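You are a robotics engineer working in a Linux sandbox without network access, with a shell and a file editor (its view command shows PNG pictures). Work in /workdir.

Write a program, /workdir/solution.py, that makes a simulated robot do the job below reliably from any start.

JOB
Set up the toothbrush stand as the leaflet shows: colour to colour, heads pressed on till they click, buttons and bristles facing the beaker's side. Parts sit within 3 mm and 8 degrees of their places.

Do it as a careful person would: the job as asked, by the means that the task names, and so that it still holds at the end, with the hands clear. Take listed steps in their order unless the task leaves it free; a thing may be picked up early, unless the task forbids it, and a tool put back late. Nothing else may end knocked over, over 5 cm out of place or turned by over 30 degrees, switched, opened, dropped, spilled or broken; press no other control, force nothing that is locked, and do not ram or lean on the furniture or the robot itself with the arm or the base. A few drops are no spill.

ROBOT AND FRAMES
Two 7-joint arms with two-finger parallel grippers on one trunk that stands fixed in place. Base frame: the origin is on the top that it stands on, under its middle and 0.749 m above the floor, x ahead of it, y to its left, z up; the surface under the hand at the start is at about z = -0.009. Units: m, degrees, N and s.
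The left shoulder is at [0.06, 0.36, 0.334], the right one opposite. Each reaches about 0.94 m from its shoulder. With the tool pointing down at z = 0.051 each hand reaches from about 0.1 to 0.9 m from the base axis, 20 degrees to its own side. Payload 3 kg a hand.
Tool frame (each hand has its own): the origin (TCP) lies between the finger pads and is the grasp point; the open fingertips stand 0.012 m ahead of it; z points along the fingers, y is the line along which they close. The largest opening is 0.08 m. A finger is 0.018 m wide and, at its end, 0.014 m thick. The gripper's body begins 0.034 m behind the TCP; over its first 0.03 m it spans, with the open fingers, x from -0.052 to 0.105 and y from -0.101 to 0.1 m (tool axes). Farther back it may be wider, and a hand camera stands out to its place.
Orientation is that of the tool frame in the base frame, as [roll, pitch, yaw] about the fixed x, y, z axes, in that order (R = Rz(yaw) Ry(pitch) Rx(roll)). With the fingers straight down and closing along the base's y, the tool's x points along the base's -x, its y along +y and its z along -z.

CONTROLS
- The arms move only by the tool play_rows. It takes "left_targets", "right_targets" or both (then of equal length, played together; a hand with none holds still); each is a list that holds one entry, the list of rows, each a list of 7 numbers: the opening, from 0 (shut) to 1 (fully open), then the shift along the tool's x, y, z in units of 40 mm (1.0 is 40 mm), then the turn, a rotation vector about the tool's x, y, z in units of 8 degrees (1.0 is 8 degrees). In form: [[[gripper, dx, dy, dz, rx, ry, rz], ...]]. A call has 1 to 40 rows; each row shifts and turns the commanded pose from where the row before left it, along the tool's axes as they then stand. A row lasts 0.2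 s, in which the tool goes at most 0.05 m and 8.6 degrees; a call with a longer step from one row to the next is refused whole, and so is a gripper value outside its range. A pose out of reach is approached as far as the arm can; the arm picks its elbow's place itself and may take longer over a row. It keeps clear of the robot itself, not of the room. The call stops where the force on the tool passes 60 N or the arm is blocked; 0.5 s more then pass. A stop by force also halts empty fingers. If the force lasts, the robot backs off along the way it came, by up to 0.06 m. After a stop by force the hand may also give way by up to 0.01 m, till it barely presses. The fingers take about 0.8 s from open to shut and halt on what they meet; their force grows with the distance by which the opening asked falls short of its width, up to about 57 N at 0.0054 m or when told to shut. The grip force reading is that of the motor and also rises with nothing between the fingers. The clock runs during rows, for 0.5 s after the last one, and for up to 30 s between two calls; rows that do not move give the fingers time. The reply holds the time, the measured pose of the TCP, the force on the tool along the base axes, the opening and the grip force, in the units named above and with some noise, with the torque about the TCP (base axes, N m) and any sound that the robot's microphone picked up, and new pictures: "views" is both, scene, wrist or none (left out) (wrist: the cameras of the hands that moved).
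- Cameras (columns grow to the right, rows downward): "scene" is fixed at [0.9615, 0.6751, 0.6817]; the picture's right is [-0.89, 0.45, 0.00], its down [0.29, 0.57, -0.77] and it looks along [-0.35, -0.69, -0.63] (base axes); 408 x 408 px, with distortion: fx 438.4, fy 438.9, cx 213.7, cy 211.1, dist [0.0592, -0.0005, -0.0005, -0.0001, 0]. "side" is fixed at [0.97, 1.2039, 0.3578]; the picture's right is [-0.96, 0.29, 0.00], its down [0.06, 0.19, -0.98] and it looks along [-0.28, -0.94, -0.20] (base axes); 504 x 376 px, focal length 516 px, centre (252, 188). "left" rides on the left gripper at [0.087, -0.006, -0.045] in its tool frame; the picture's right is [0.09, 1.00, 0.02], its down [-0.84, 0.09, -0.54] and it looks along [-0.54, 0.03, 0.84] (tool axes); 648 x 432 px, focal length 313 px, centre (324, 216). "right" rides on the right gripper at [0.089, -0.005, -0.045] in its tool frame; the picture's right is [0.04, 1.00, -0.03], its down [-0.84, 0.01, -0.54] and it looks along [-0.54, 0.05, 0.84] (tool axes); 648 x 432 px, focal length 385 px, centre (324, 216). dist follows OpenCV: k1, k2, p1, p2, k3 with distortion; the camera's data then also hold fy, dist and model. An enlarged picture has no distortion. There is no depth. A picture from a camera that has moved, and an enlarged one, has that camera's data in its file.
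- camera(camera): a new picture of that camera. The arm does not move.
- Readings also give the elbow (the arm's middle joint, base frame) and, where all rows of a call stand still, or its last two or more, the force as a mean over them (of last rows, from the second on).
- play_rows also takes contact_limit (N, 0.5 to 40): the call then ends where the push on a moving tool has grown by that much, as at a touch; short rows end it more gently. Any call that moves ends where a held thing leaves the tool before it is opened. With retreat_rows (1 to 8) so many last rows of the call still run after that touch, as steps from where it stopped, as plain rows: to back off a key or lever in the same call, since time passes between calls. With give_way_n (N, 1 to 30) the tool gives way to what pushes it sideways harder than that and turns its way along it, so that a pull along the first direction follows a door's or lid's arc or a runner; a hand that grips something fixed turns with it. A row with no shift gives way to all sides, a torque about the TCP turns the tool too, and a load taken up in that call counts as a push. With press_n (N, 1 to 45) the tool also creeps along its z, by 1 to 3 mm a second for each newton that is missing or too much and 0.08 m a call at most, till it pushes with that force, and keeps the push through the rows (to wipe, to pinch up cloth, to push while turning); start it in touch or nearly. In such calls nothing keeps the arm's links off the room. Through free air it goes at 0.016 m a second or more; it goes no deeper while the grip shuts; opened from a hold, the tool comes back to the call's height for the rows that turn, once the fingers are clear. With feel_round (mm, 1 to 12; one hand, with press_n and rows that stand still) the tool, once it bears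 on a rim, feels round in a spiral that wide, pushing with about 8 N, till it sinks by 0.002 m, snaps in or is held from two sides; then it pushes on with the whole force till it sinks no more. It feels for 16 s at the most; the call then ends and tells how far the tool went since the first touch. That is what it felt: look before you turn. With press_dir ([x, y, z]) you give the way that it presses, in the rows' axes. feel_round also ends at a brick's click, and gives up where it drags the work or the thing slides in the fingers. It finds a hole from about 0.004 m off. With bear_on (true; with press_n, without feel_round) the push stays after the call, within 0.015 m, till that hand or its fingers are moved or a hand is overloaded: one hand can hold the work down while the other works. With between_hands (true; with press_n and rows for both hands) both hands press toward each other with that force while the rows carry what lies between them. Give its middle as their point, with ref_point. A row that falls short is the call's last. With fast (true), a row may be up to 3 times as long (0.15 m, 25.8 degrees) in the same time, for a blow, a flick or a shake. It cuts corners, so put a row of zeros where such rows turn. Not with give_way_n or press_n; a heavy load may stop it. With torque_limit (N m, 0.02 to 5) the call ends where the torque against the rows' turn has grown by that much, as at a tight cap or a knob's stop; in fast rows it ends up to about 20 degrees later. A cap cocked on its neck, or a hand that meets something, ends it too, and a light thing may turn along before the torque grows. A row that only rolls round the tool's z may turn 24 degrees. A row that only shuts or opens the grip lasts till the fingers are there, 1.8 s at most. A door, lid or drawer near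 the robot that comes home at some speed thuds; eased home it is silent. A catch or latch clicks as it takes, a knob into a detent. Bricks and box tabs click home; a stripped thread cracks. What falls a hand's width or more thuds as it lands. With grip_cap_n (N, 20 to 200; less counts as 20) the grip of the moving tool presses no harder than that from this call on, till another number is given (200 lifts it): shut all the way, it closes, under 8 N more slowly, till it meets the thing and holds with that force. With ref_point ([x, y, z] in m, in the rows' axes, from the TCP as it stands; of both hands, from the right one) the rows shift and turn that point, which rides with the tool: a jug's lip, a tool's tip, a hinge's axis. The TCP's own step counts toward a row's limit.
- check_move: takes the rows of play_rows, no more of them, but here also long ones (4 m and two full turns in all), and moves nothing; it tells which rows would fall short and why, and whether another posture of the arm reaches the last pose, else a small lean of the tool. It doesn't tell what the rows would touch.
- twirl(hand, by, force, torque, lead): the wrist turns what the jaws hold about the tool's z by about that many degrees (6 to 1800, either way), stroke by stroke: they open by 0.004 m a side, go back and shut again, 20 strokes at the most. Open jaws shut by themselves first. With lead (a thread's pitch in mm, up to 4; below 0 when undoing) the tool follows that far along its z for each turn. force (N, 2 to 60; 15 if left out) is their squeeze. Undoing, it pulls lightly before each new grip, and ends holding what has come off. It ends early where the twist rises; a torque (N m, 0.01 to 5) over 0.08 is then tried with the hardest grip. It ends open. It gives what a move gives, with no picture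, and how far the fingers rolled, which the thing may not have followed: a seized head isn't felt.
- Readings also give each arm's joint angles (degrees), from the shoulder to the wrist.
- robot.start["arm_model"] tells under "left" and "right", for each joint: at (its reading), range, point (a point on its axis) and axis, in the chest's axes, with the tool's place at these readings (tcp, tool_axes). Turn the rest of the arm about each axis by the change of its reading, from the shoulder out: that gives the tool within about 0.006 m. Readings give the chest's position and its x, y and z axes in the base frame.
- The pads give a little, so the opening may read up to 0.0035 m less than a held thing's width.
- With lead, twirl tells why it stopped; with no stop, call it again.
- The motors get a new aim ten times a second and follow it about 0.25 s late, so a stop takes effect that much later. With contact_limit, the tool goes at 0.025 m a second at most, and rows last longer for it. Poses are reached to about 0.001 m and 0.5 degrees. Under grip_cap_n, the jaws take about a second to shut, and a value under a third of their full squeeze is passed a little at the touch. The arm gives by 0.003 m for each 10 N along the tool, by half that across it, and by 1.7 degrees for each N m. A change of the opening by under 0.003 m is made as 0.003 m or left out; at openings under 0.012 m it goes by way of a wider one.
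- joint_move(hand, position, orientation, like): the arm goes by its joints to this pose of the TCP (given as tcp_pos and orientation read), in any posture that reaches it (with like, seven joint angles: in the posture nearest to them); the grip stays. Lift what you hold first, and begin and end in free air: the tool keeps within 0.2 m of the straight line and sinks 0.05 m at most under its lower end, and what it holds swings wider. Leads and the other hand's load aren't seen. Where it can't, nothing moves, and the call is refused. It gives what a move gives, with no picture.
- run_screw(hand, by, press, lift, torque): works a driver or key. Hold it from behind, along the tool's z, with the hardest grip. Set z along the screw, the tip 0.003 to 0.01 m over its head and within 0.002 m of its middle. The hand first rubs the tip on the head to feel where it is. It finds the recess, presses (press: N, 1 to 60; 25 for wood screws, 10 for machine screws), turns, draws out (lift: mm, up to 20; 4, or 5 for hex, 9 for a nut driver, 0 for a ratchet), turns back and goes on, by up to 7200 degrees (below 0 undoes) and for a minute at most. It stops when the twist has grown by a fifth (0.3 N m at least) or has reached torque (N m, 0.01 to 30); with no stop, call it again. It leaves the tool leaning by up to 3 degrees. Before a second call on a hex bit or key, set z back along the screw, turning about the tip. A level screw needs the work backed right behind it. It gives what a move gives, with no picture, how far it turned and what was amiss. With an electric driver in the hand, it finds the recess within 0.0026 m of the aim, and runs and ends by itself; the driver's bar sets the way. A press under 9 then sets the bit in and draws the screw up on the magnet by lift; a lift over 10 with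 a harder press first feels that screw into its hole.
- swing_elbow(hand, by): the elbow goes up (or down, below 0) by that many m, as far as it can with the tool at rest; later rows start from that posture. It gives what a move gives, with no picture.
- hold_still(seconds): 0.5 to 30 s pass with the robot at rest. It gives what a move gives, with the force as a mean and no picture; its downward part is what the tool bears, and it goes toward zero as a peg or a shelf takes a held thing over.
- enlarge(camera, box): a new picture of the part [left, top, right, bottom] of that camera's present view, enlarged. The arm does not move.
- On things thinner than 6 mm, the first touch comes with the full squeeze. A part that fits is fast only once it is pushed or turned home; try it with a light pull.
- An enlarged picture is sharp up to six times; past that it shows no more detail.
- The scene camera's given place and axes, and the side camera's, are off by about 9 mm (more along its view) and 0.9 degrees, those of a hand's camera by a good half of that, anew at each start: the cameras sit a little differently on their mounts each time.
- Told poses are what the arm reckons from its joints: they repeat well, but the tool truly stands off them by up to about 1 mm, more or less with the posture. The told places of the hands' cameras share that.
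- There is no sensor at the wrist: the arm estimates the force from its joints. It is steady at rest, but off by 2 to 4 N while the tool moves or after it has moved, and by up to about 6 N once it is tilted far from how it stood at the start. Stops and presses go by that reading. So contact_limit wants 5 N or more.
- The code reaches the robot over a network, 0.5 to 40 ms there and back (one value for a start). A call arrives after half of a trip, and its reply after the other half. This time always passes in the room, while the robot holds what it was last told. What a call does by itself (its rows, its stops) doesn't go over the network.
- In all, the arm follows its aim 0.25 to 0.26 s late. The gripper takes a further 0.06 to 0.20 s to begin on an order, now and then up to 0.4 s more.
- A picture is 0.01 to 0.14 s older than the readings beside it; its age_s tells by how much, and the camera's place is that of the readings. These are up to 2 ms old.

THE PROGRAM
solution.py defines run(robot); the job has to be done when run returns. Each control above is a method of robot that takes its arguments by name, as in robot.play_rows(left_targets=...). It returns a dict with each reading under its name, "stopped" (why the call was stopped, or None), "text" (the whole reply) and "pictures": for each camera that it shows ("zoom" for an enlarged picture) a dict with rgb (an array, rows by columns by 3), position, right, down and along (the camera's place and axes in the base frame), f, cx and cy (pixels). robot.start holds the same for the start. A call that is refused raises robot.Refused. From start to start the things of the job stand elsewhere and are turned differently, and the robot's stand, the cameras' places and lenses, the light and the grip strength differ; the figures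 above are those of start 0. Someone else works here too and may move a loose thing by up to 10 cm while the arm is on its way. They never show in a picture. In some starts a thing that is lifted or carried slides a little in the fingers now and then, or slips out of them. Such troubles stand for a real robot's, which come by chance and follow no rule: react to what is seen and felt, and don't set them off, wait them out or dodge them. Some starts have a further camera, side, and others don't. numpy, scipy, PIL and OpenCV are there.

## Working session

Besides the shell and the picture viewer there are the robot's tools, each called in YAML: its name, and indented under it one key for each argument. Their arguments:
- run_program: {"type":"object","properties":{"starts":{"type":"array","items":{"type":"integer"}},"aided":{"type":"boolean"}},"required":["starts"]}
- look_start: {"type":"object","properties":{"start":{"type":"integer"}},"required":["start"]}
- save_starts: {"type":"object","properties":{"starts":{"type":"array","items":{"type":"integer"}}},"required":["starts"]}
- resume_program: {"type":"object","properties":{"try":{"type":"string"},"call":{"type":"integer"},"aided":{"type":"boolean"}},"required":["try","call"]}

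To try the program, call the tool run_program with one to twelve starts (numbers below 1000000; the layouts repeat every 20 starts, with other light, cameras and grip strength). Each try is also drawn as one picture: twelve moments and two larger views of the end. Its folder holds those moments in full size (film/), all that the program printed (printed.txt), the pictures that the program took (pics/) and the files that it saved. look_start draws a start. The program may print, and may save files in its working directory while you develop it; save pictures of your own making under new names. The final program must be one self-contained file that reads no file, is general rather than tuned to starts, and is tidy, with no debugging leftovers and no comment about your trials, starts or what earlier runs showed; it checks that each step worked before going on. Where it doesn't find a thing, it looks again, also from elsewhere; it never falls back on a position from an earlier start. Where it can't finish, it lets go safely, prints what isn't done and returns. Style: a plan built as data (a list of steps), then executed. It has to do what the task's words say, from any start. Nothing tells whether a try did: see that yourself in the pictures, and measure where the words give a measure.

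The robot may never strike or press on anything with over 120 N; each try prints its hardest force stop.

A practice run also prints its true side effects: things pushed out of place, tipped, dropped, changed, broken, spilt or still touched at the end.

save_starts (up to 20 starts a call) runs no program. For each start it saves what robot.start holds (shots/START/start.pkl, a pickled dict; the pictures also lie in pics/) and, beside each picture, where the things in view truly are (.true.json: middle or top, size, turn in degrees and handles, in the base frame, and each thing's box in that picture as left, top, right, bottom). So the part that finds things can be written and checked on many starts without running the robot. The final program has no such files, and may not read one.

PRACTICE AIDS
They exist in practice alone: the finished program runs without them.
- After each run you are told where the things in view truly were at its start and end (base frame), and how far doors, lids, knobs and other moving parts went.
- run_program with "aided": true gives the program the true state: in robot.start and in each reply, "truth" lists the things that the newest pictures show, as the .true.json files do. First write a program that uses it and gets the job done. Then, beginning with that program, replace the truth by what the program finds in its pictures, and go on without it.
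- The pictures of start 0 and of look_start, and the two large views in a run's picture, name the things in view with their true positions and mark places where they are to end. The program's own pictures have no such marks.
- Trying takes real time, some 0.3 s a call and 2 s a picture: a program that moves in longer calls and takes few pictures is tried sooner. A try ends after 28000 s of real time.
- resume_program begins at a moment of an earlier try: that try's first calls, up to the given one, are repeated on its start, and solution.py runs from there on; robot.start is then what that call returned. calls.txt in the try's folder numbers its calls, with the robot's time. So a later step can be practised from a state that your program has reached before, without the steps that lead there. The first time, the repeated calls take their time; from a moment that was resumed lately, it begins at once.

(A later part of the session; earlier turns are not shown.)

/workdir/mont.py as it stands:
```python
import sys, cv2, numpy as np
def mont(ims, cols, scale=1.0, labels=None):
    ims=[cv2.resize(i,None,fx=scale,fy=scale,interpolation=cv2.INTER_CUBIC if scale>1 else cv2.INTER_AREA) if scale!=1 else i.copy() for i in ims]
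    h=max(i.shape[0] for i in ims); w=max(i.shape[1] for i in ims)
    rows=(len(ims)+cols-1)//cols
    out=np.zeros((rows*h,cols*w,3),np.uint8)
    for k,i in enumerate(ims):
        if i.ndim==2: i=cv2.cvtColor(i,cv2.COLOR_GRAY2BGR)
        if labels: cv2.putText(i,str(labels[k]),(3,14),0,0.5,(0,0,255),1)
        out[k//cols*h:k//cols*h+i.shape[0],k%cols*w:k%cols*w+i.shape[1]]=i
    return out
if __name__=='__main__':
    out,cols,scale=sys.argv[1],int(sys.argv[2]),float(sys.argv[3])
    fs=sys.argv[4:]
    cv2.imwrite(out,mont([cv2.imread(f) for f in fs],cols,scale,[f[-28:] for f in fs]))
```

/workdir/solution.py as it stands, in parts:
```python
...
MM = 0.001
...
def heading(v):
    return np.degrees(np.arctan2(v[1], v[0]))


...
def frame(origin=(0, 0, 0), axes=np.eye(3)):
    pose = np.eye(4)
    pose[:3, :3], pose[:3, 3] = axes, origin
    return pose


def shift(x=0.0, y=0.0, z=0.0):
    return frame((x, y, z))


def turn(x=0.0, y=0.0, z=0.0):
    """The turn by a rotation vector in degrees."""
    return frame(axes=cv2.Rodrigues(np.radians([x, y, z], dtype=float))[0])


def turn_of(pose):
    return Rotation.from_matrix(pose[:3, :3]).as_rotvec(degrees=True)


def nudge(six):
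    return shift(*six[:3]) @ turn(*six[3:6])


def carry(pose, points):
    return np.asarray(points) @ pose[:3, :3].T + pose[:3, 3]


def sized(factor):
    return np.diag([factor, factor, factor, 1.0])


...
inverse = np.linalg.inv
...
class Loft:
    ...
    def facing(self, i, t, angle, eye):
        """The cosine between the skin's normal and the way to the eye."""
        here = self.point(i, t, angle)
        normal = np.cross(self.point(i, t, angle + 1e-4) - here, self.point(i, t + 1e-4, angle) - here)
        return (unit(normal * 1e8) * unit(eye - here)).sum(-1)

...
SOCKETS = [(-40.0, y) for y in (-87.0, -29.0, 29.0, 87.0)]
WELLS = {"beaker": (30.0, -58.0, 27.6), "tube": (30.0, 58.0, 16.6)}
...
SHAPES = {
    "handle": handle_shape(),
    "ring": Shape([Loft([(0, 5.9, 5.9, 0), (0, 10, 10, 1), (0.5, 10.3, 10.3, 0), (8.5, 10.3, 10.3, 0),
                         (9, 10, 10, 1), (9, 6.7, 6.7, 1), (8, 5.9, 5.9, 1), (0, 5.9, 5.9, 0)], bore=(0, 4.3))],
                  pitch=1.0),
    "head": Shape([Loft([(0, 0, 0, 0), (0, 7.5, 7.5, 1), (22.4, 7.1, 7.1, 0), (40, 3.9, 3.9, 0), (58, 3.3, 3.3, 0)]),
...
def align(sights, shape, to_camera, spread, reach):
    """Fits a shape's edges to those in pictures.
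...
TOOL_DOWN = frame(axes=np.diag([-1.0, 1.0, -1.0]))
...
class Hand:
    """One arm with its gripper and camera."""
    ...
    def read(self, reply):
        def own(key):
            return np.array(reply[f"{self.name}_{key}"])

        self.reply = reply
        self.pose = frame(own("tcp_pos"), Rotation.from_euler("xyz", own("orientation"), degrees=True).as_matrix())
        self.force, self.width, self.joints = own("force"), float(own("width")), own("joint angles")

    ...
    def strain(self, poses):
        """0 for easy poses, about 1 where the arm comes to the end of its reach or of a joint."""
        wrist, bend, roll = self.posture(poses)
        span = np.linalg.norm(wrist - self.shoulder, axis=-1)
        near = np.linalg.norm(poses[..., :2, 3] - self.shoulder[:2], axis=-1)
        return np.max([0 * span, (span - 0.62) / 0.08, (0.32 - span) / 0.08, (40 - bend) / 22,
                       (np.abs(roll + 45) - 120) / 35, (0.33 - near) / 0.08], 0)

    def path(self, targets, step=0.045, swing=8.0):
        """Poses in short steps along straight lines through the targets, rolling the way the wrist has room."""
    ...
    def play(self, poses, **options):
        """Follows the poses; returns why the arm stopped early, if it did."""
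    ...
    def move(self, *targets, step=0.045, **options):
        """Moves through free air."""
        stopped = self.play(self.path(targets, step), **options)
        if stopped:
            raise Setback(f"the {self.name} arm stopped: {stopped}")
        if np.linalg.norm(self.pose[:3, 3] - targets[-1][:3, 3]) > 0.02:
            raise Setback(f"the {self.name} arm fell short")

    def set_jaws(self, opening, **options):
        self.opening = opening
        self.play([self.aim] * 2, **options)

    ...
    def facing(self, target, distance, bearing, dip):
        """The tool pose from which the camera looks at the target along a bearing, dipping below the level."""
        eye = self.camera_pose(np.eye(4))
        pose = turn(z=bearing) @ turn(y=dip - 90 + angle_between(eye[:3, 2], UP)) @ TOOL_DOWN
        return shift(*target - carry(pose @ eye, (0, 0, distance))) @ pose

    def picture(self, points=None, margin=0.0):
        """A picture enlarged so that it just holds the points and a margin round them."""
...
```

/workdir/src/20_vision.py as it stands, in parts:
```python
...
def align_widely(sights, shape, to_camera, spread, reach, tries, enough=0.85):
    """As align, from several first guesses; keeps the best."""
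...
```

View /workdir/v/006_start12.png

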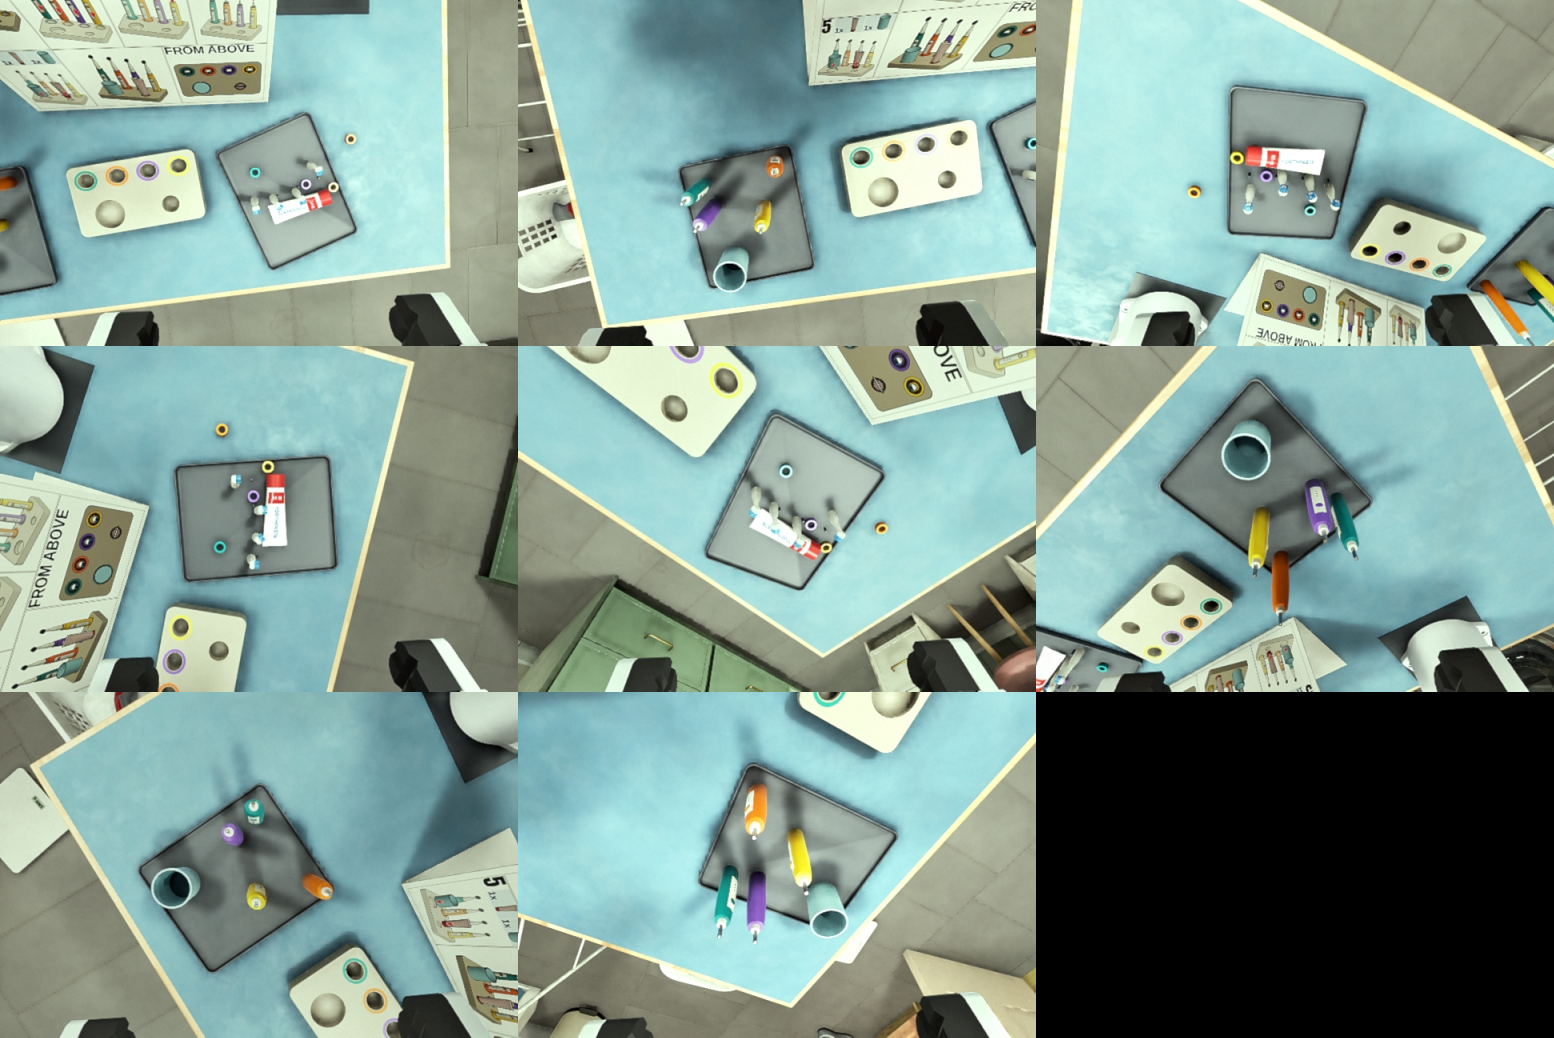

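View /workdir/start0/pics/000_scene.png

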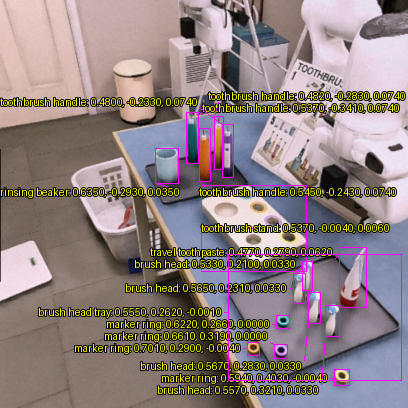

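```bash
cd /workdir && python3 - <<'E'
import pickle,numpy as np
np.set_printoptions(precision=4,suppress=True)
c=pickle.load(open('dev/cals.pkl','rb'))['runs/007_start20/survey.pkl']; print(c)
D=pickle.load(open('runs/007_start20/survey.pkl','rb'))
for t in D['truth']: print(t)
E
cat runs/007_start20/calls.txt | head -20; cat runs/007_start20/printed.txt | head
```

```text
{'S': array([[ 0.999 , -0.0444,  0.0016,  0.5378],
       [ 0.0444,  0.999 , -0.0002, -0.0041],
       [-0.0016,  0.0003,  1.    ,  0.0209],
       [ 0.    ,  0.    ,  0.    ,  1.    ]]), 'sc': np.float64(0.0010653865085510606), 'left': array([[ 1.    , -0.0034,  0.0061, -0.0012],
       [ 0.0034,  1.    , -0.0052,  0.0048],
       [-0.0061,  0.0052,  1.    , -0.0033],
       [ 0.    ,  0.    ,  0.    ,  1.    ]]), 'right': array([[ 1.    ,  0.0002,  0.0086, -0.003 ],
       [-0.0002,  1.    ,  0.0014, -0.0009],
       [-0.0086, -0.0015,  1.    ,  0.0081],
       [ 0.    ,  0.    ,  0.    ,  1.    ]]), 'well': array([1.0472, 0.8823]), 'tray': array([0.9652, 1.0236])}
{'name': 'toothbrush stand', 'centre': [0.537, -0.004, 0.006], 'size': [0.257, 0.145, 0.03], 'yaw': 92.0, 'tilt': 0, 'foot_top_z': [-0.009, 0.021]}
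{'name': 'toothbrush handle', 'centre': [0.537, -0.341, 0.074], 'size': [0.03, 0.026, 0.157], 'yaw': -21.0, 'tilt': 0, 'foot_top_z': [-0.005, 0.152]}
{'name': 'marker ring', 'centre': [0.622, 0.266, 0.0], 'size': [0.022, 0.022, 0.01], 'yaw': 173.0, 'tilt': 0, 'foot_top_z': [-0.005, 0.005]}
{'name': 'toothbrush handle', 'centre': [0.545, -0.243, 0.074], 'size': [0.03, 0.026, 0.157], 'yaw': -22.0, 'tilt': 0, 'foot_top_z': [-0.005, 0.152]}
{'name': 'marker ring', 'centre': [0.705, 0.289, -0.004], 'size': [0.022, 0.022, 0.01], 'yaw': -179.0, 'tilt': 0, 'foot_top_z': [-0.009, 0.001]}
{'name': 'toothbrush handle', 'centre': [0.48, -0.233, 0.074], 'size': [0.03, 0.026, 0.157], 'yaw': 146.0, 'tilt': 0, 'foot_top_z': [-0.005, 0.152]}
{'name': 'marker ring', 'centre': [0.661, 0.319, 0.0], 'size': [0.022, 0.022, 0.01], 'yaw': -179.0, 'tilt': 0, 'foot_top_z': [-0.005, 0.005]}
{'name': 'toothbrush handle', 'centre': [0.482, -0.283, 0.074], 'size': [0.03, 0.026, 0.157], 'yaw': -124.0, 'tilt': 0, 'foot_top_z': [-0.005, 0.152]}
{'name': 'marker ring', 'centre': [0.594, 0.403, -0.004], 'size': [0.022, 0.022, 0.01], 'yaw': -95.0, 'tilt': 0, 'foot_top_z': [-0.009, 0.001]}
{'name': 'rinsing beaker', 'centre': [0.635, -0.293, 0.035], 'size': [0.06, 0.06, 0.08], 'yaw': 137.0, 'tilt': 0, 'foot_top_z': [-0.005, 0.075]}
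{'name': 'travel toothpaste', 'centre': [0.477, 0.279, 0.062], 'size': [0.047, 0.032, 0.133], 'yaw': 25.0, 'tilt': 0, 'foot_top_z': [-0.005, 0.128]}
{'name': 'brush head', 'centre': [0.533, 0.21, 0.033], 'size': [0.016, 0.019, 0.075], 'yaw': 98.0, 'tilt': 0, 'foot_top_z': [-0.005, 0.07]}
{'name': 'brush head', 'centre': [0.565, 0.231, 0.033], 'size': [0.016, 0.019, 0.075], 'yaw': 114.0, 'tilt': 0, 'foot_top_z': [-0.005, 0.07]}
{'name': 'brush head', 'centre': [0.567, 0.283, 0.033], 'size': [0.016, 0.019, 0.075], 'yaw': 62.0, 'tilt': 0, 'foot_top_z': [-0.005, 0.07]}
{'name': 'brush head', 'centre': [0.557, 0.321, 0.033], 'size': [0.016, 0.019, 0.075], 'yaw': 101.0, 'tilt': 0, 'foot_top_z': [-0.005, 0.07]}
1 1.6 s play_rows
2 1.6 s enlarge
3 2.9 s play_rows
4 2.9 s enlarge
5 4.9 s play_rows
6 6.8 s play_rows
7 10.2 s play_rows
8 10.2 s enlarge
9 12.4 s play_rows
10 12.4 s enlarge
11 14.2 s play_rows
12 14.2 s enlarge
13 16.2 s play_rows
14 16.2 s enlarge
15 18.4 s play_rows
16 18.4 s enlarge
17 21.1 s play_rows
18 21.1 s enlarge
19 24.8 s play_rows
20 24.8 s enlarge
```

```bash
cd /workdir && cat > dev/exp1.py <<'E'

import pickle
def hand_boxes(opening):
    h = opening / 2 / MM
    return MM * np.array([[(-9.5, h, -8), (9.5, h + 14.5, 12)], [(-11, h, -40), (11, h + 27, -8)],
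                          [(-22, -1, -50), (22, 102, -34)], [(-32, -1, -110), (32, 104, -50)],
                          [(-54, -1, -110), (115, 25, -36)], [(-55, -1, -300), (55, 55, -100)]])
def clearance(poses, points, opening):
    local = np.einsum("kni,kij->knj", points - poses[:, None, :3, 3], poses[:, :3, :3])
    local[..., 1] = np.abs(local[..., 1])
    return np.min([np.maximum(low - local, local - high).max(-1).min(-1) for low, high in hand_boxes(opening)], 0)
def run(robot):
    np.set_printoptions(precision=2,suppress=True,linewidth=170)
    C=pickle.load(open('/workdir/dev/cals.pkl','rb'))['runs/007_start20/survey.pkl']
    L,R=Hand(robot,'left'),Hand(robot,'right'); L.correction=C['left']; R.correction=C['right']; S,sc=C['S'],C['sc']
    S=frame(S[:3,3])@turn(z=heading(S[:3,0]))
    out=open('log.txt','w'); T=robot.start['truth']
    def log(*a): print(*a,file=out,flush=True)
    def truth(name): return [frame([*t['centre'][:2],t['foot_top_z'][0]])@turn(z=t['yaw']-90) for t in T if t['name']==name]
    def now(name,i): 
        t=[t for t in robot.camera(camera='scene')['truth'] if t['name']==name]; log('  TRUTH',t[i] if i<len(t) else t)
    P={'handle':truth('toothbrush handle'),'ring':truth('marker ring'),'head':truth('brush head'),'beaker':truth('rinsing beaker'),'tube':truth('travel toothpaste')}
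    def six(p): return np.r_[p[:3,3]*1e3,turn_of(p)]
    def fit(h,kind,pose,spread,tag):
        v=h.picture(carry(pose,SHAPES[kind].skin*sc),0.012)
        x,share,d=align_widely([(v,v.blocked)],SHAPES[kind],lambda x,v:inverse(v.pose)@pose@nudge(x)@sized(sc),spread,0.002,4)
        log(tag,kind,x[:3]*1e3,x[3:],'%.2f'%share,d[:3]*1e3,d[3:]); return pose@nudge(x)
    def state(h,tag): log(tag,h.pose[:3,3]*1e3,'F',h.force,'w %.1f'%(h.width*1e3),h.reply[h.name+'_gripper_force'],h.reply['stopped'],{k:v for k,v in h.reply.items() if not k.startswith(('left','right','chest','text','truth','pictures','stopped'))})
    def take(h,kind,i,goal,height,opening,phis,**grip):
        pts=np.concatenate([carry(p,SHAPES[k].skin*sc) for k in P for j,p in enumerate(P[k]) if (k,j)!=(kind,i)])
        p=P[kind][i]; G=np.array([shift(z=height)@turn(z=a)@TOOL_DOWN for a in phis])
        c=np.minimum(clearance(p@G,pts,opening),.008); cost=-c*300+h.strain(p@G)**2+(h.strain(goal@G)**2 if goal is not None else 0)
        k=np.argmin(cost); g=G[k]; log('grasp',kind,phis[k],c*1e3,cost)
        h.opening=opening
        up=h.aim.copy(); up[2,3]=max(up[2,3],.3); over=p@g; over[2,3]=.3
        h.move(up,over,shift(z=.06)@p@g)
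        p=fit(h,kind,p,[.002,.002,.0003,.2,.2,3],'hover')
        h.move(p@g,step=.015); state(h,'down')
        h.set_jaws(0,**grip); state(h,'shut')
        held=inverse(h.pose)@p
        h.move(over); state(h,'lifted')
        return held
    def bring(h,kind,held,goal,gap):
        over=goal@inverse(held); over[2,3]=.3
        h.move(over,shift(z=gap)@goal@inverse(held)); state(h,'over')
        held=inverse(h.pose)@fit(h,kind,h.pose@held,[.001,.001,.001,1,1,3],'inhand'); log('held',six(TOOL_DOWN@held))
        h.move(shift(z=gap)@goal@inverse(held))
        return held
    def leave(h,w):
        h.set_jaws(w); state(h,'open'); h.move(shift(z=.07)@h.aim,step=.02)
    # handle
    goal=S@shift(*np.array(SOCKETS[1])*sc)
    held=take(R,'handle',1,goal,147*sc-.030,.04,[0,90,180,270])
    held=bring(R,'handle',held,goal,.008)
    R.play(R.path([shift(z=-.032)@goal@inverse(held)],.004),contact_limit=7); state(R,'inserted'); log(R.reply['text'])
    log('foot',six(inverse(goal)@R.pose@held))
    leave(R,.04); p=fit(R,'handle',shift(z=-.022)@goal,[.001,.001,.003,.3,.3,3],'placed'); now('toothbrush handle',1)
    L.move(L.facing(p[:3,3]+[0,0,.13],.3,-60,45)); 
    vs=[h.picture(carry(p,[(0,0,.06),(0,0,.16)]),.02) for h in(L,R)]
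    x,share,d=align([(v,v.blocked) for v in vs],SHAPES['handle'],lambda x,v:inverse(v.pose)@p@nudge(x)@sized(sc),[.002,.002,.002,.1,.1,3],.002); p=p@nudge(x); log('stereo',six(inverse(goal)@p),share)
    P['handle'][1]=p
    R.move(shift(.45,-.42,.45)@TOOL_DOWN)
    # ring
    goal=p@shift(z=118*sc); P['ring'][3]=frame(P['ring'][3][:3,3])
    held=take(L,'ring',3,None,.0135,.036,[0,30,-30,60,-60,90,-90])
    held=bring(L,'ring',held,goal,.04)
    L.play(L.path([shift(z=-.003)@goal@inverse(held)],.004),contact_limit=6); state(L,'inserted'); log('foot',six(inverse(goal)@L.pose@held))
    leave(L,.036); fit(L,'ring',goal,[.0005,.0005,.003,.3,.3,3],'placed'); now('marker ring',3)
    p=fit(L,'handle',p,[.001,.001,.0001,.1,.1,3],'again'); now('toothbrush handle',1)
    # head
    goal=p@shift(z=127*sc)
    held=take(L,'head',3,goal,50*sc,.03,[0,180])
    held=bring(L,'head',held,goal,.028)
    L.play(L.path([shift(z=-.003)@goal@inverse(held)],.003),contact_limit=6); state(L,'touch'); log('foot',six(inverse(goal)@L.pose@held))
    L.picture(carry(goal,[(0,0,-.02),(0,0,.05)]),.01)
    L.play([L.aim]*16,press_n=45); state(L,'pressed'); log('foot',six(inverse(goal)@L.pose@held)); log(L.reply['text'])
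    L.picture(carry(goal,[(0,0,-.02),(0,0,.05)]),.01)
    leave(L,.03); fit(L,'head',goal,[.0005,.0005,.003,.3,.3,3],'placed'); now('brush head',3); now('toothbrush handle',1)
    L.move(shift(.45,.42,.45)@TOOL_DOWN)
    for h,kind,height,w,phis in((R,'beaker',60*sc,.08,[90,120,150,180,210,240,270]),(L,'tube',124*sc-.005,.03,[90,270])):
        goal=S@shift(*np.array(WELLS[kind][:2])*sc)
        if kind=='beaker': P[kind][0]=frame(P[kind][0][:3,3]); phis=[180]
        else: phis=[180,0]; height=124*sc-.02; w=.06
        held=take(h,kind,0,goal,height,w,phis,grip_cap_n=20)
        held=bring(h,kind,held,goal,.008)
        h.play(h.path([shift(z=-.032)@goal@inverse(held)],.004),contact_limit=7); state(h,'inserted'); log('foot',six(inverse(goal)@h.pose@held))
        leave(h,w); h.move(shift(z=.15)@h.aim,shift(.45,.42*h.side,.45)@TOOL_DOWN)
E
cat src/*.py dev/exp1.py > solution.py
```

```text
(no output)
```

run_program:
  starts: [20]
  aided: true

```text
start 20: the program crashed; ended at 19 s after 14 calls; force stops 0; side effects: none; picture: runs/008_start20/film.png
truly, at the start (base frame, m): toothbrush stand middle [0.537, -0.004, 0.006], turned 92.0 degrees; toothbrush handle middle [0.537, -0.341, 0.074], turned -21.0 degrees; marker ring middle [0.622, 0.266, 0.0], turned 173.0 degrees; toothbrush handle middle [0.545, -0.243, 0.074], turned -22.0 degrees; marker ring middle [0.705, 0.289, -0.004], turned -179.0 degrees; toothbrush handle middle [0.48, -0.233, 0.074], turned 146.0 degrees; marker ring middle [0.661, 0.319, 0.0], turned -179.0 degrees; toothbrush handle middle [0.482, -0.283, 0.074], turned -124.0 degrees; marker ring middle [0.594, 0.403, -0.004], turned -95.0 degrees; rinsing beaker middle [0.635, -0.293, 0.035], turned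 137.0 degrees; travel toothpaste middle [0.477, 0.279, 0.062], turned 25.0 degrees; brush head middle [0.533, 0.21, 0.033], turned 98.0 degrees; brush head middle [0.565, 0.231, 0.033], turned 114.0 degrees; brush head middle [0.567, 0.283, 0.033], turned 62.0 degrees; brush head middle [0.557, 0.321, 0.033], turned 101.0 degrees; brush head tray middle [0.555, 0.262, -0.001], turned 87.0 degrees
truly, at the end (base frame, m): toothbrush stand middle [0.537, -0.004, 0.006], turned 92.0 degrees; toothbrush handle middle [0.537, -0.341, 0.074], turned -21.0 degrees; marker ring middle [0.622, 0.266, 0.0], turned 173.0 degrees; toothbrush handle middle [0.496, -0.037, 0.078], turned 91.0 degrees; marker ring middle [0.705, 0.289, -0.004], turned -179.0 degrees; toothbrush handle middle [0.48, -0.233, 0.074], turned 146.0 degrees; marker ring middle [0.661, 0.319, 0.0], turned -179.0 degrees; toothbrush handle middle [0.482, -0.283, 0.074], turned -124.0 degrees; marker ring middle [0.594, 0.403, -0.004], turned -95.0 degrees; rinsing beaker middle [0.635, -0.293, 0.035], turned 137.0 degrees; travel toothpaste middle [0.477, 0.279, 0.062], turned 25.0 degrees; brush head middle [0.533, 0.21, 0.033], turned 98.0 degrees; brush head middle [0.565, 0.231, 0.033], turned 114.0 degrees; brush head middle [0.567, 0.283, 0.033], turned 62.0 degrees; brush head middle [0.557, 0.321, 0.033], turned 101.0 degrees; leaflet middle [0.244, -0.09, 0.124], turned 100.0 degrees
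Traceback (most recent call last):
  File "solution.py", line 654, in run
    L.move(L.facing(p[:3,3]+[0,0,.13],.3,-60,45));
    ~~~~~~^^^^^^^^^^^^^^^^^^^^^^^^^^^^^^^^^^^^^^^
  File "solution.py", line 569, in move
    raise Setback(f"the {self.name} arm fell short")
<run_path>.Setback: the left arm fell short
```

```bash
cd /workdir && cat runs/008_start20/log.txt; ls runs/008_start20/pics; python3 mont.py v/a.png 2 1 runs/008_start20/pics/*zoom*.png
```

```text
grasp handle 90 [4.   5.07 4.   5.07] [ 0.92 -1.25 -0.93  0.68]
hover handle [ 0.5  -0.52  0.75] [-0.13  0.05  1.64] 0.94 [0.07 0.17 0.2 ] [0.09 0.04 0.67]
down [ 544.8 -243.6  122.9] F [1.8 1.  1.9] w 40.0 0.0 None {'clock': 3.6}
shut [ 544.7 -243.6  122.6] F [1.5 0.9 1.3] w 20.7 46.6 None {'clock': 4.7}
lifted [ 544.7 -243.   300.3] F [ 0.7  1.1 -0.7] w 20.7 46.5 None {'clock': 6.0}
over [496.8 -37.4 155.4] F [0.1 1.4 0.1] w 20.3 46.5 None {'clock': 10.4}
inhand handle [ 0.4  -0.33 -1.94] [-0.24  0.45 -2.31] 0.78 [0.08 0.17 0.15] [0.12 0.04 0.59]
held [  -0.12    0.01 -128.79    0.42    0.53  -92.07]
inserted [496.  -37.1 128.7] F [0.7 1.  1. ] w 20.3 46.9 stopped in row 10 (right hand): the force on the tool changed by as much as was asked; the commanded pose now lies on the row's line, as far along as the tool got {'clock': 13.9}
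clock: 13.9
left_tcp_pos: [0.5383, 0.2818, 0.3279]
left_orientation: [-179.9, 0.0, -180.0]
left_force: [0.0, 0.2, 0.4]
left_wrist_torque: [-0.04, -0.02, 0.02]
left_width: 0.08
left_gripper_force: 0.1
left_joint angles: [5.2, -10.4, 4.0, 131.0, 0.9, 59.3, 8.6]
left_elbow: [0.0829, 0.352, 0.6601]
right_tcp_pos: [0.496, -0.0371, 0.1287]
right_orientation: [-179.5, 0.4, -85.3]
right_force: [0.7, 1.0, 1.0]
right_wrist_torque: [-0.1, 0.15, 0.18]
right_width: 0.0203
right_gripper_force: 46.9
right_joint angles: [23.2, 17.9, 13.0, 129.3, -7.2, 32.9, -53.1]
right_elbow: [0.2121, -0.2751, 0.6099]
right joints allow a turn about the tool's z of: [210.0, -190.0]
chest position: [0.0001, 0.0, 0.3339]
chest axes: [[1.0, 0.0, 0.0], [0.0, 1.0, 0.0], [0.0, 0.0, 1.0]]
stopped in row 10 (right hand): the force on the tool changed by as much as was asked; the commanded pose now lies on the row's line, as far along as the tool got
foot [  0.5    0.55 -20.99   0.33   0.12   0.09]
open [496.  -37.1 128.6] F [1.  0.7 0.1] w 40.4 0.1 None {'clock': 14.9}
placed handle [ 0.43 -0.02  0.98] [-0.34  0.03  0.25] 0.83 [0.07 0.26 0.33] [0.15 0.04 0.6 ]
  TRUTH {'name': 'toothbrush handle', 'centre': [0.496, -0.037, 0.078], 'size': [0.03, 0.026, 0.157], 'yaw': 91.0, 'tilt': 0, 'foot_top_z': [0.0, 0.157]}
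000_left.json
000_left.png
000_right.json
000_right.png
000_scene.json
000_scene.png
000_side.json
000_side.png
002_zoom.json
002_zoom.png
008_zoom.json
008_zoom.png
014_zoom.json
014_zoom.png
015_scene.json
015_scene.png
```

View /workdir/v/a.png

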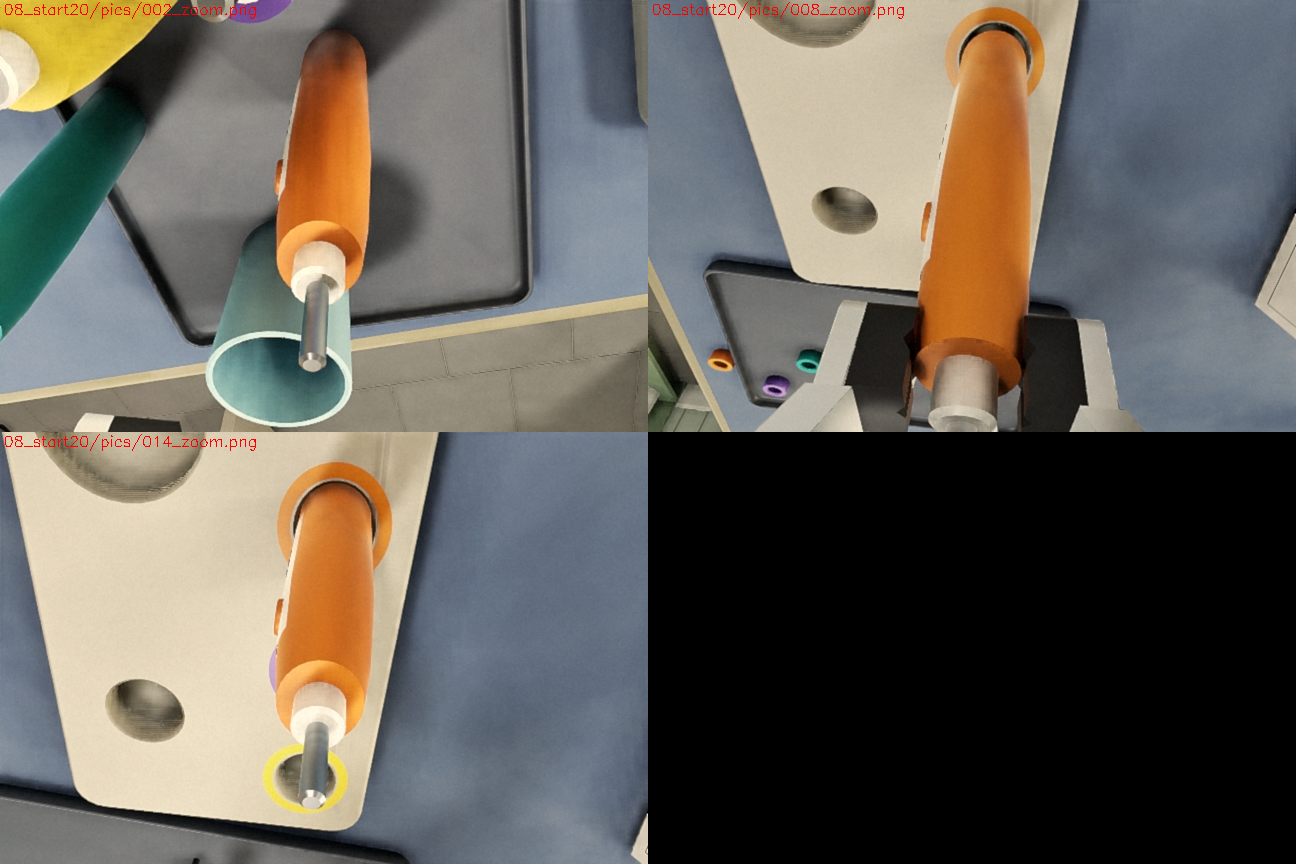

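```bash
cd /workdir && python3 - <<'E'
s=open('dev/exp1.py').read()
s=s.replace("""    L.move(L.facing(p[:3,3]+[0,0,.13],.3,-60,45)); 
    vs=[h.picture(carry(p,[(0,0,.06),(0,0,.16)]),.02) for h in(L,R)]
""","""    vs=[R.picture(carry(p,[(0,0,.06),(0,0,.16)]),.02)]; R.move(shift(*R.aim[:3,3])@TOOL_DOWN); vs+=[R.picture(carry(p,[(0,0,.06),(0,0,.16)]),.02)]
""")
open('dev/exp1.py','w').write(s)
E
cat src/*.py dev/exp1.py > solution.py
```

```text
(no output)
```

run_program:
  starts: [20]
  aided: true

```text
start 20: the program crashed; ended at 64 s after 46 calls; force stops 0; side effects: the hand isn't clear of brush head3; picture: runs/009_start20/film.png
truly, at the start (base frame, m): toothbrush stand middle [0.537, -0.004, 0.006], turned 92.0 degrees; toothbrush handle middle [0.537, -0.341, 0.074], turned -21.0 degrees; marker ring middle [0.622, 0.266, 0.0], turned 173.0 degrees; toothbrush handle middle [0.545, -0.243, 0.074], turned -22.0 degrees; marker ring middle [0.705, 0.289, -0.004], turned -179.0 degrees; toothbrush handle middle [0.48, -0.233, 0.074], turned 146.0 degrees; marker ring middle [0.661, 0.319, 0.0], turned -179.0 degrees; toothbrush handle middle [0.482, -0.283, 0.074], turned -124.0 degrees; marker ring middle [0.594, 0.403, -0.004], turned -95.0 degrees; rinsing beaker middle [0.635, -0.293, 0.035], turned 137.0 degrees; travel toothpaste middle [0.477, 0.279, 0.062], turned 25.0 degrees; brush head middle [0.533, 0.21, 0.033], turned 98.0 degrees; brush head middle [0.565, 0.231, 0.033], turned 114.0 degrees; brush head middle [0.567, 0.283, 0.033], turned 62.0 degrees; brush head middle [0.557, 0.321, 0.033], turned 101.0 degrees; brush head tray middle [0.555, 0.262, -0.001], turned 87.0 degrees
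truly, at the end (base frame, m): toothbrush stand middle [0.537, -0.004, 0.006], turned 92.0 degrees; toothbrush handle middle [0.537, -0.341, 0.074], turned -21.0 degrees; marker ring middle [0.622, 0.266, 0.0], turned 173.0 degrees; toothbrush handle middle [0.496, -0.037, 0.078], turned 92.0 degrees; marker ring middle [0.705, 0.289, -0.004], turned -179.0 degrees; toothbrush handle middle [0.48, -0.233, 0.074], turned 146.0 degrees; marker ring middle [0.661, 0.319, 0.0], turned -179.0 degrees; toothbrush handle middle [0.482, -0.283, 0.074], turned -124.0 degrees; marker ring middle [0.496, -0.037, 0.131], turned -91.0 degrees; rinsing beaker middle [0.635, -0.293, 0.035], turned 137.0 degrees; travel toothpaste middle [0.477, 0.279, 0.062], turned 25.0 degrees; brush head middle [0.533, 0.21, 0.033], turned 98.0 degrees; brush head middle [0.564, 0.23, 0.033], turned 112.0 degrees; brush head middle [0.575, 0.239, 0.003], turned -171.0 degrees; brush head middle [0.497, -0.036, 0.173], turned 91.0 degrees; leaflet middle [0.244, -0.09, 0.124], turned 100.0 degrees
Traceback (most recent call last):
  File "solution.py", line 673, in run
    leave(L,.03); fit(L,'head',goal,[.0005,.0005,.003,.3,.3,3],'placed'); now('brush head',3); now('toothbrush handle',1)
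    ~~~~~^^^^^^^
  File "solution.py", line 646, in leave
    h.set_jaws(w); state(h,'open'); h.move(shift(z=.07)@h.aim,step=.02)
                                    ~~~~~~^^^^^^^^^^^^^^^^^^^^^^^^^^^^^
  File "solution.py", line 569, in move
    raise Setback(f"the {self.name} arm fell short")
<run_path>.Setback: the left arm fell short
```

```bash
cd /workdir && grep -v '^left_\|^right_\|^chest' runs/009_start20/log.txt | tail -n +11 | cut -c1-260; python3 mont.py v/a.png 3 0.8 $(ls runs/009_start20/pics/*zoom*.png | tail -n +6)
```

```text
right joints allow a turn about the tool's z of: [210.0, -190.0]
stopped in row 11 (right hand): the force on the tool changed by as much as was asked; the commanded pose now lies on the row's line, as far along as the tool got
foot [  0.33   0.14 -20.92  -0.05  -0.    -0.05]
open [495.1 -37.2 126.6] F [0.5 0.5 0.6] w 39.8 0.1 None {'clock': 15.2}
placed handle [-0.32  0.    1.16] [-0.13 -0.    0.33] 0.83 [0.08 0.25 0.32] [0.15 0.04 0.64]
  TRUTH {'name': 'toothbrush handle', 'centre': [0.495, -0.037, 0.078], 'size': [0.03, 0.026, 0.157], 'yaw': 92.0, 'tilt': 0, 'foot_top_z': [0.0, 0.157]}
stereo [ -0.35  -0.93 -21.68  -0.07   0.02   0.11] 0.742998352553542
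grasp ring 30 [ -7.35   8.   -15.08 -12.7    8.    -0.92   8.  ] [ 3.13 -1.47  5.45  4.74 -1.47  1.21 -1.47]
hover ring [ 0.42  0.43 -0.03] [-0.08  0.11 -0.15] 0.96 [0.16 0.11 0.23] [0.19 0.19 3.  ]
down [594.4 403.3   4.4] F [-0.6 -0.6  0.3] w 36.2 0.2 None {'clock': 27.3}
shut [594.3 403.3   4.5] F [ 0.  -0.3  0.2] w 20.6 47.2 None {'clock': 28.3}
lifted [594.1 403.4 300. ] F [ 0.6 -1.4 -1. ] w 20.6 47.3 None {'clock': 30.2}
over [496.  -38.1 177.8] F [ 0.9 -0.2 -1.3] w 20.6 47.4 None {'clock': 33.7}
inhand ring [0.32 0.04 0.17] [-0.22  0.03 -0.04] 0.97 [0.27 0.19 0.19] [0.38 0.37 3.  ]
held [  0.47  -0.07 -13.37  -0.26   0.22 -29.79]
inserted [496.2 -37.5 139. ] F [-1.5 -1.2 -1.1] w 20.6 46.2 stopped in row 11 (left hand): the force on the tool changed by as much as was asked; the commanded pose now lies on the row's line, as far along as the tool got {'clock': 37.4}
foot [0.35 0.35 0.69 0.04 0.05 0.06]
open [496.2 -37.4 138.9] F [-1.4 -1.3 -1.8] w 35.5 0.0 None {'clock': 38.3}
placed ring [0.35 0.57 0.44] [-0.12  0.18 -0.12] 0.86 [0.23 0.16 0.37] [0.27 0.27 3.  ]
  TRUTH {'name': 'marker ring', 'centre': [0.495, -0.038, 0.131], 'size': [0.022, 0.022, 0.01], 'yaw': -92.0, 'tilt': 0, 'foot_top_z': [0.126, 0.136]}
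again handle [0.57 1.13 0.02] [-0.07  0.05 -0.88] 0.71 [0.17 0.12 0.1 ] [0.05 0.07 1.29]
  TRUTH {'name': 'toothbrush handle', 'centre': [0.495, -0.037, 0.078], 'size': [0.03, 0.026, 0.157], 'yaw': 92.0, 'tilt': 0, 'foot_top_z': [0.0, 0.157]}
grasp head 180 [-8.43 -8.43] [3.38 3.38]
hover head [-1.89 -0.26  0.51] [-0.02 -0.19 -0.27] 0.94 [0.18 0.06 0.22] [0.08 0.12 0.52]
down [555.8 320.2  49.3] F [ 0.3 -0.5 -1.8] w 29.5 0.0 None {'clock': 48.8}
shut [555.8 320.2  49.1] F [ 0.3 -0.5 -1.6] w 7.0 46.7 None {'clock': 49.7}
lifted [556.2 320.7 300.7] F [-0.3 -0.1 -1.2] w 7.0 47.0 None {'clock': 51.4}
over [497.7 -37.2 216.5] F [-0.5  0.  -0.8] w 7.0 47.3 None {'clock': 54.3}
inhand head [-0.2  -0.26 -0.37] [ 0.83 -0.6  -0.  ] 0.68 [0.32 0.08 0.4 ] [0.15 0.89 3.  ]
held [  0.95  -0.12 -53.96   0.92   1.42 179.82]
touch [498.2 -35.9 210.3] F [0.2 0.4 0. ] w 7.0 47.4 stopped in row 5 (left hand): the force on the tool changed by as much as was asked; the commanded pose now lies on the row's line, as far along as the tool got {'clock': 56.7}
foot [ 0.02 -0.47 21.8   0.15 -0.35  0.06]
pressed [501.4 -38.8 189.3] F [-2.5  2.5 45.8] w 7.0 46.5 None {'clock': 60.3, 'heard': 'snap'}
foot [ 3.72 -3.5   0.79  0.05 -0.95  0.16]
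clock: 60.3
left joints allow a turn about the tool's z of: [110.0, -290.0]
heard: snap
open [501.2 -38.4 189.5] F [ 0.1 -0.7 -0.3] w 30.0 0.1 None {'clock': 62.4}
```

View /workdir/v/a.png

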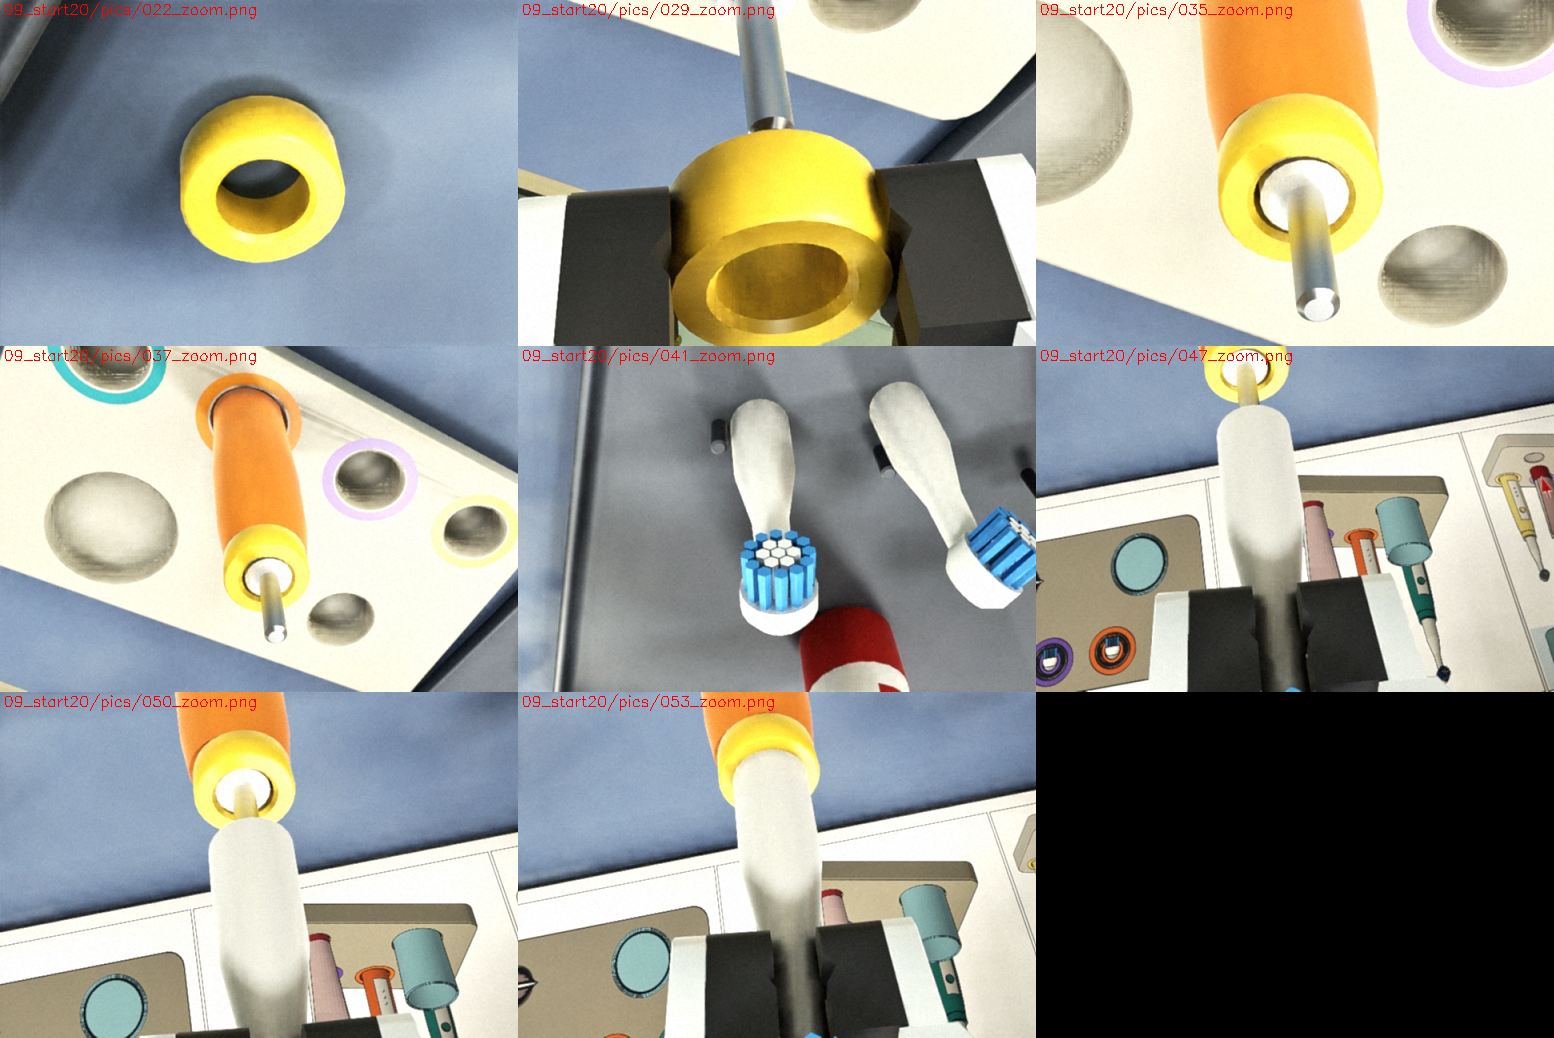

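```bash
cd /workdir && tail -22 runs/009_start20/log.txt | cut -c1-200; tail -5 runs/009_start20/calls.txt; ls runs/009_start20/film
```

```text
left_orientation: [179.0, -0.3, 2.1]
left_force: [-2.5, 2.5, 45.8]
left_mean force: [-2.34, 2.24, 31.84]
left_wrist_torque: [0.54, 0.35, -0.05]
left_width: 0.007
left_gripper_force: 46.5
left_joint angles: [23.7, 18.8, 18.9, 117.4, -7.8, 44.1, -130.7]
left_elbow: [0.2101, 0.2651, 0.608]
right_tcp_pos: [0.4508, -0.421, 0.4501]
right_orientation: [179.9, -0.2, 180.0]
right_force: [-0.6, 2.5, 0.7]
right_mean force: [-0.54, 2.6, 0.73]
right_wrist_torque: [-0.29, -0.14, 0.0]
right_width: 0.0398
right_gripper_force: 0.0
right_joint angles: [11.7, -31.0, -16.3, 130.4, -8.3, 79.9, -1.0]
right_elbow: [-0.028, -0.402, 0.6461]
left joints allow a turn about the tool's z of: [110.0, -290.0]
chest position: [-0.0001, 0.0, 0.3339]
chest axes: [[1.0, 0.0, 0.0008], [0.0, 1.0, -0.0001], [-0.0008, 0.0001, 1.0]]
heard: snap
open [501.2 -38.4 189.5] F [ 0.1 -0.7 -0.3] w 30.0 0.1 None {'clock': 62.4}
42 56.8 s enlarge
43 60.3 s play_rows
44 60.3 s enlarge
45 62.4 s play_rows
46 63.8 s play_rows
00_0s.png
01_6s.png
02_12s.png
03_23s.png
04_28s.png
05_34s.png
06_40s.png
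07_40s.png
08_40s.png
09_54s.png
10_60s.png
11_64s.png
```

View /workdir/runs/009_start20/film.png

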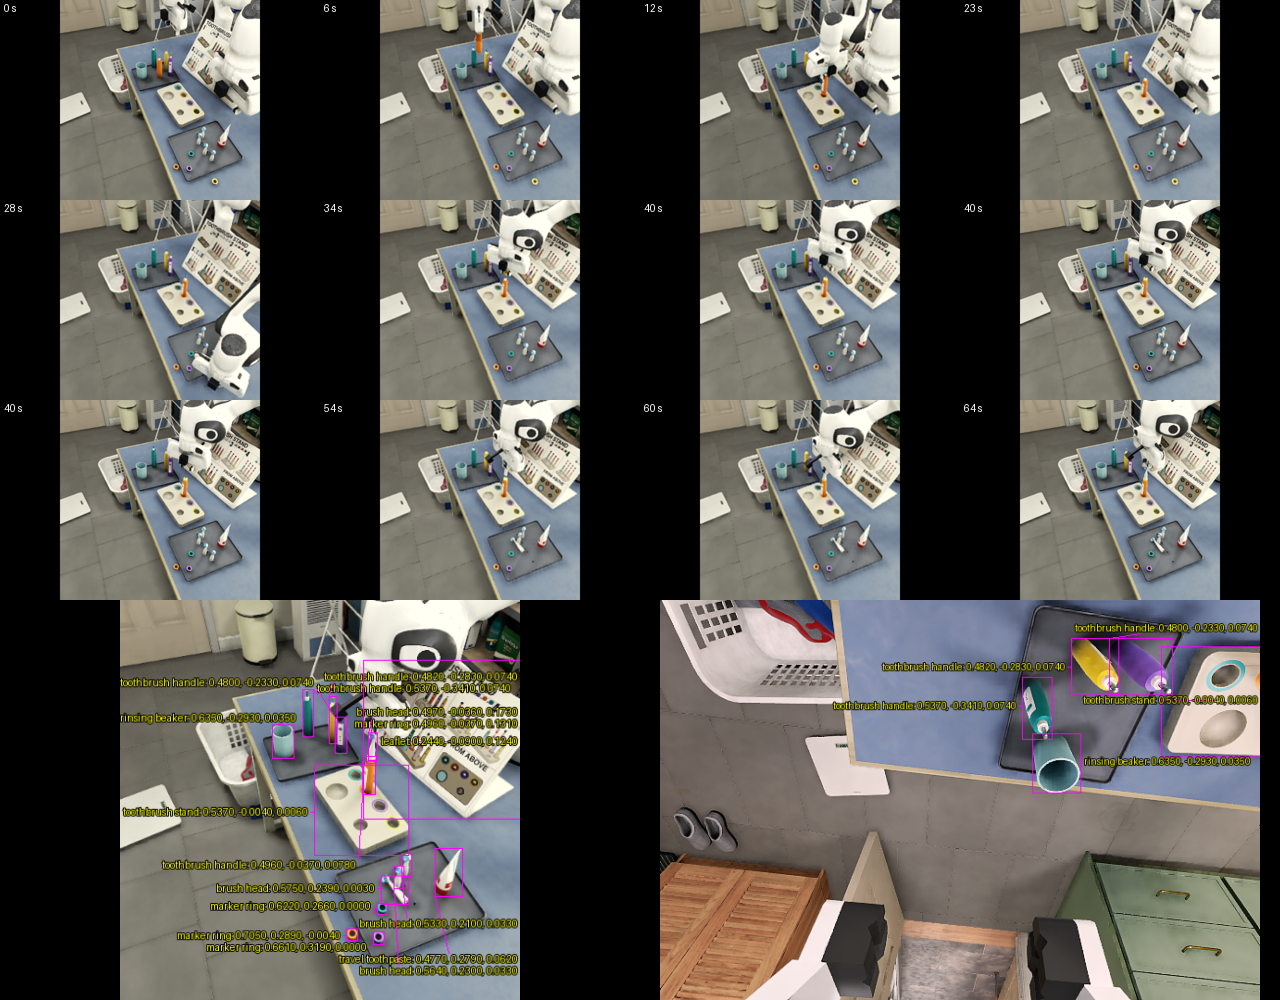

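```bash
cd /workdir && cat > dev/exp2.py <<'E'

def run(robot):
    print(robot.start['left_tcp_pos'],robot.start['left_orientation'],robot.start['left_force'])
    for rows in ([[0,0,0,0,0,0,0]]*2,[[.375,0,0,0,0,0,0]],[[.375,0,0,-.4375,0,0,0]]*4,[[.375,0,0,0,0,0,0]]*4):
        r=robot.play_rows(left_targets=[rows]); print(r['left_tcp_pos'],r['left_orientation'],r['left_force'],r['text'].split('chest axes')[1].split('\n')[1:])
E
cp dev/exp2.py solution.py
```

```text
(no output)
```

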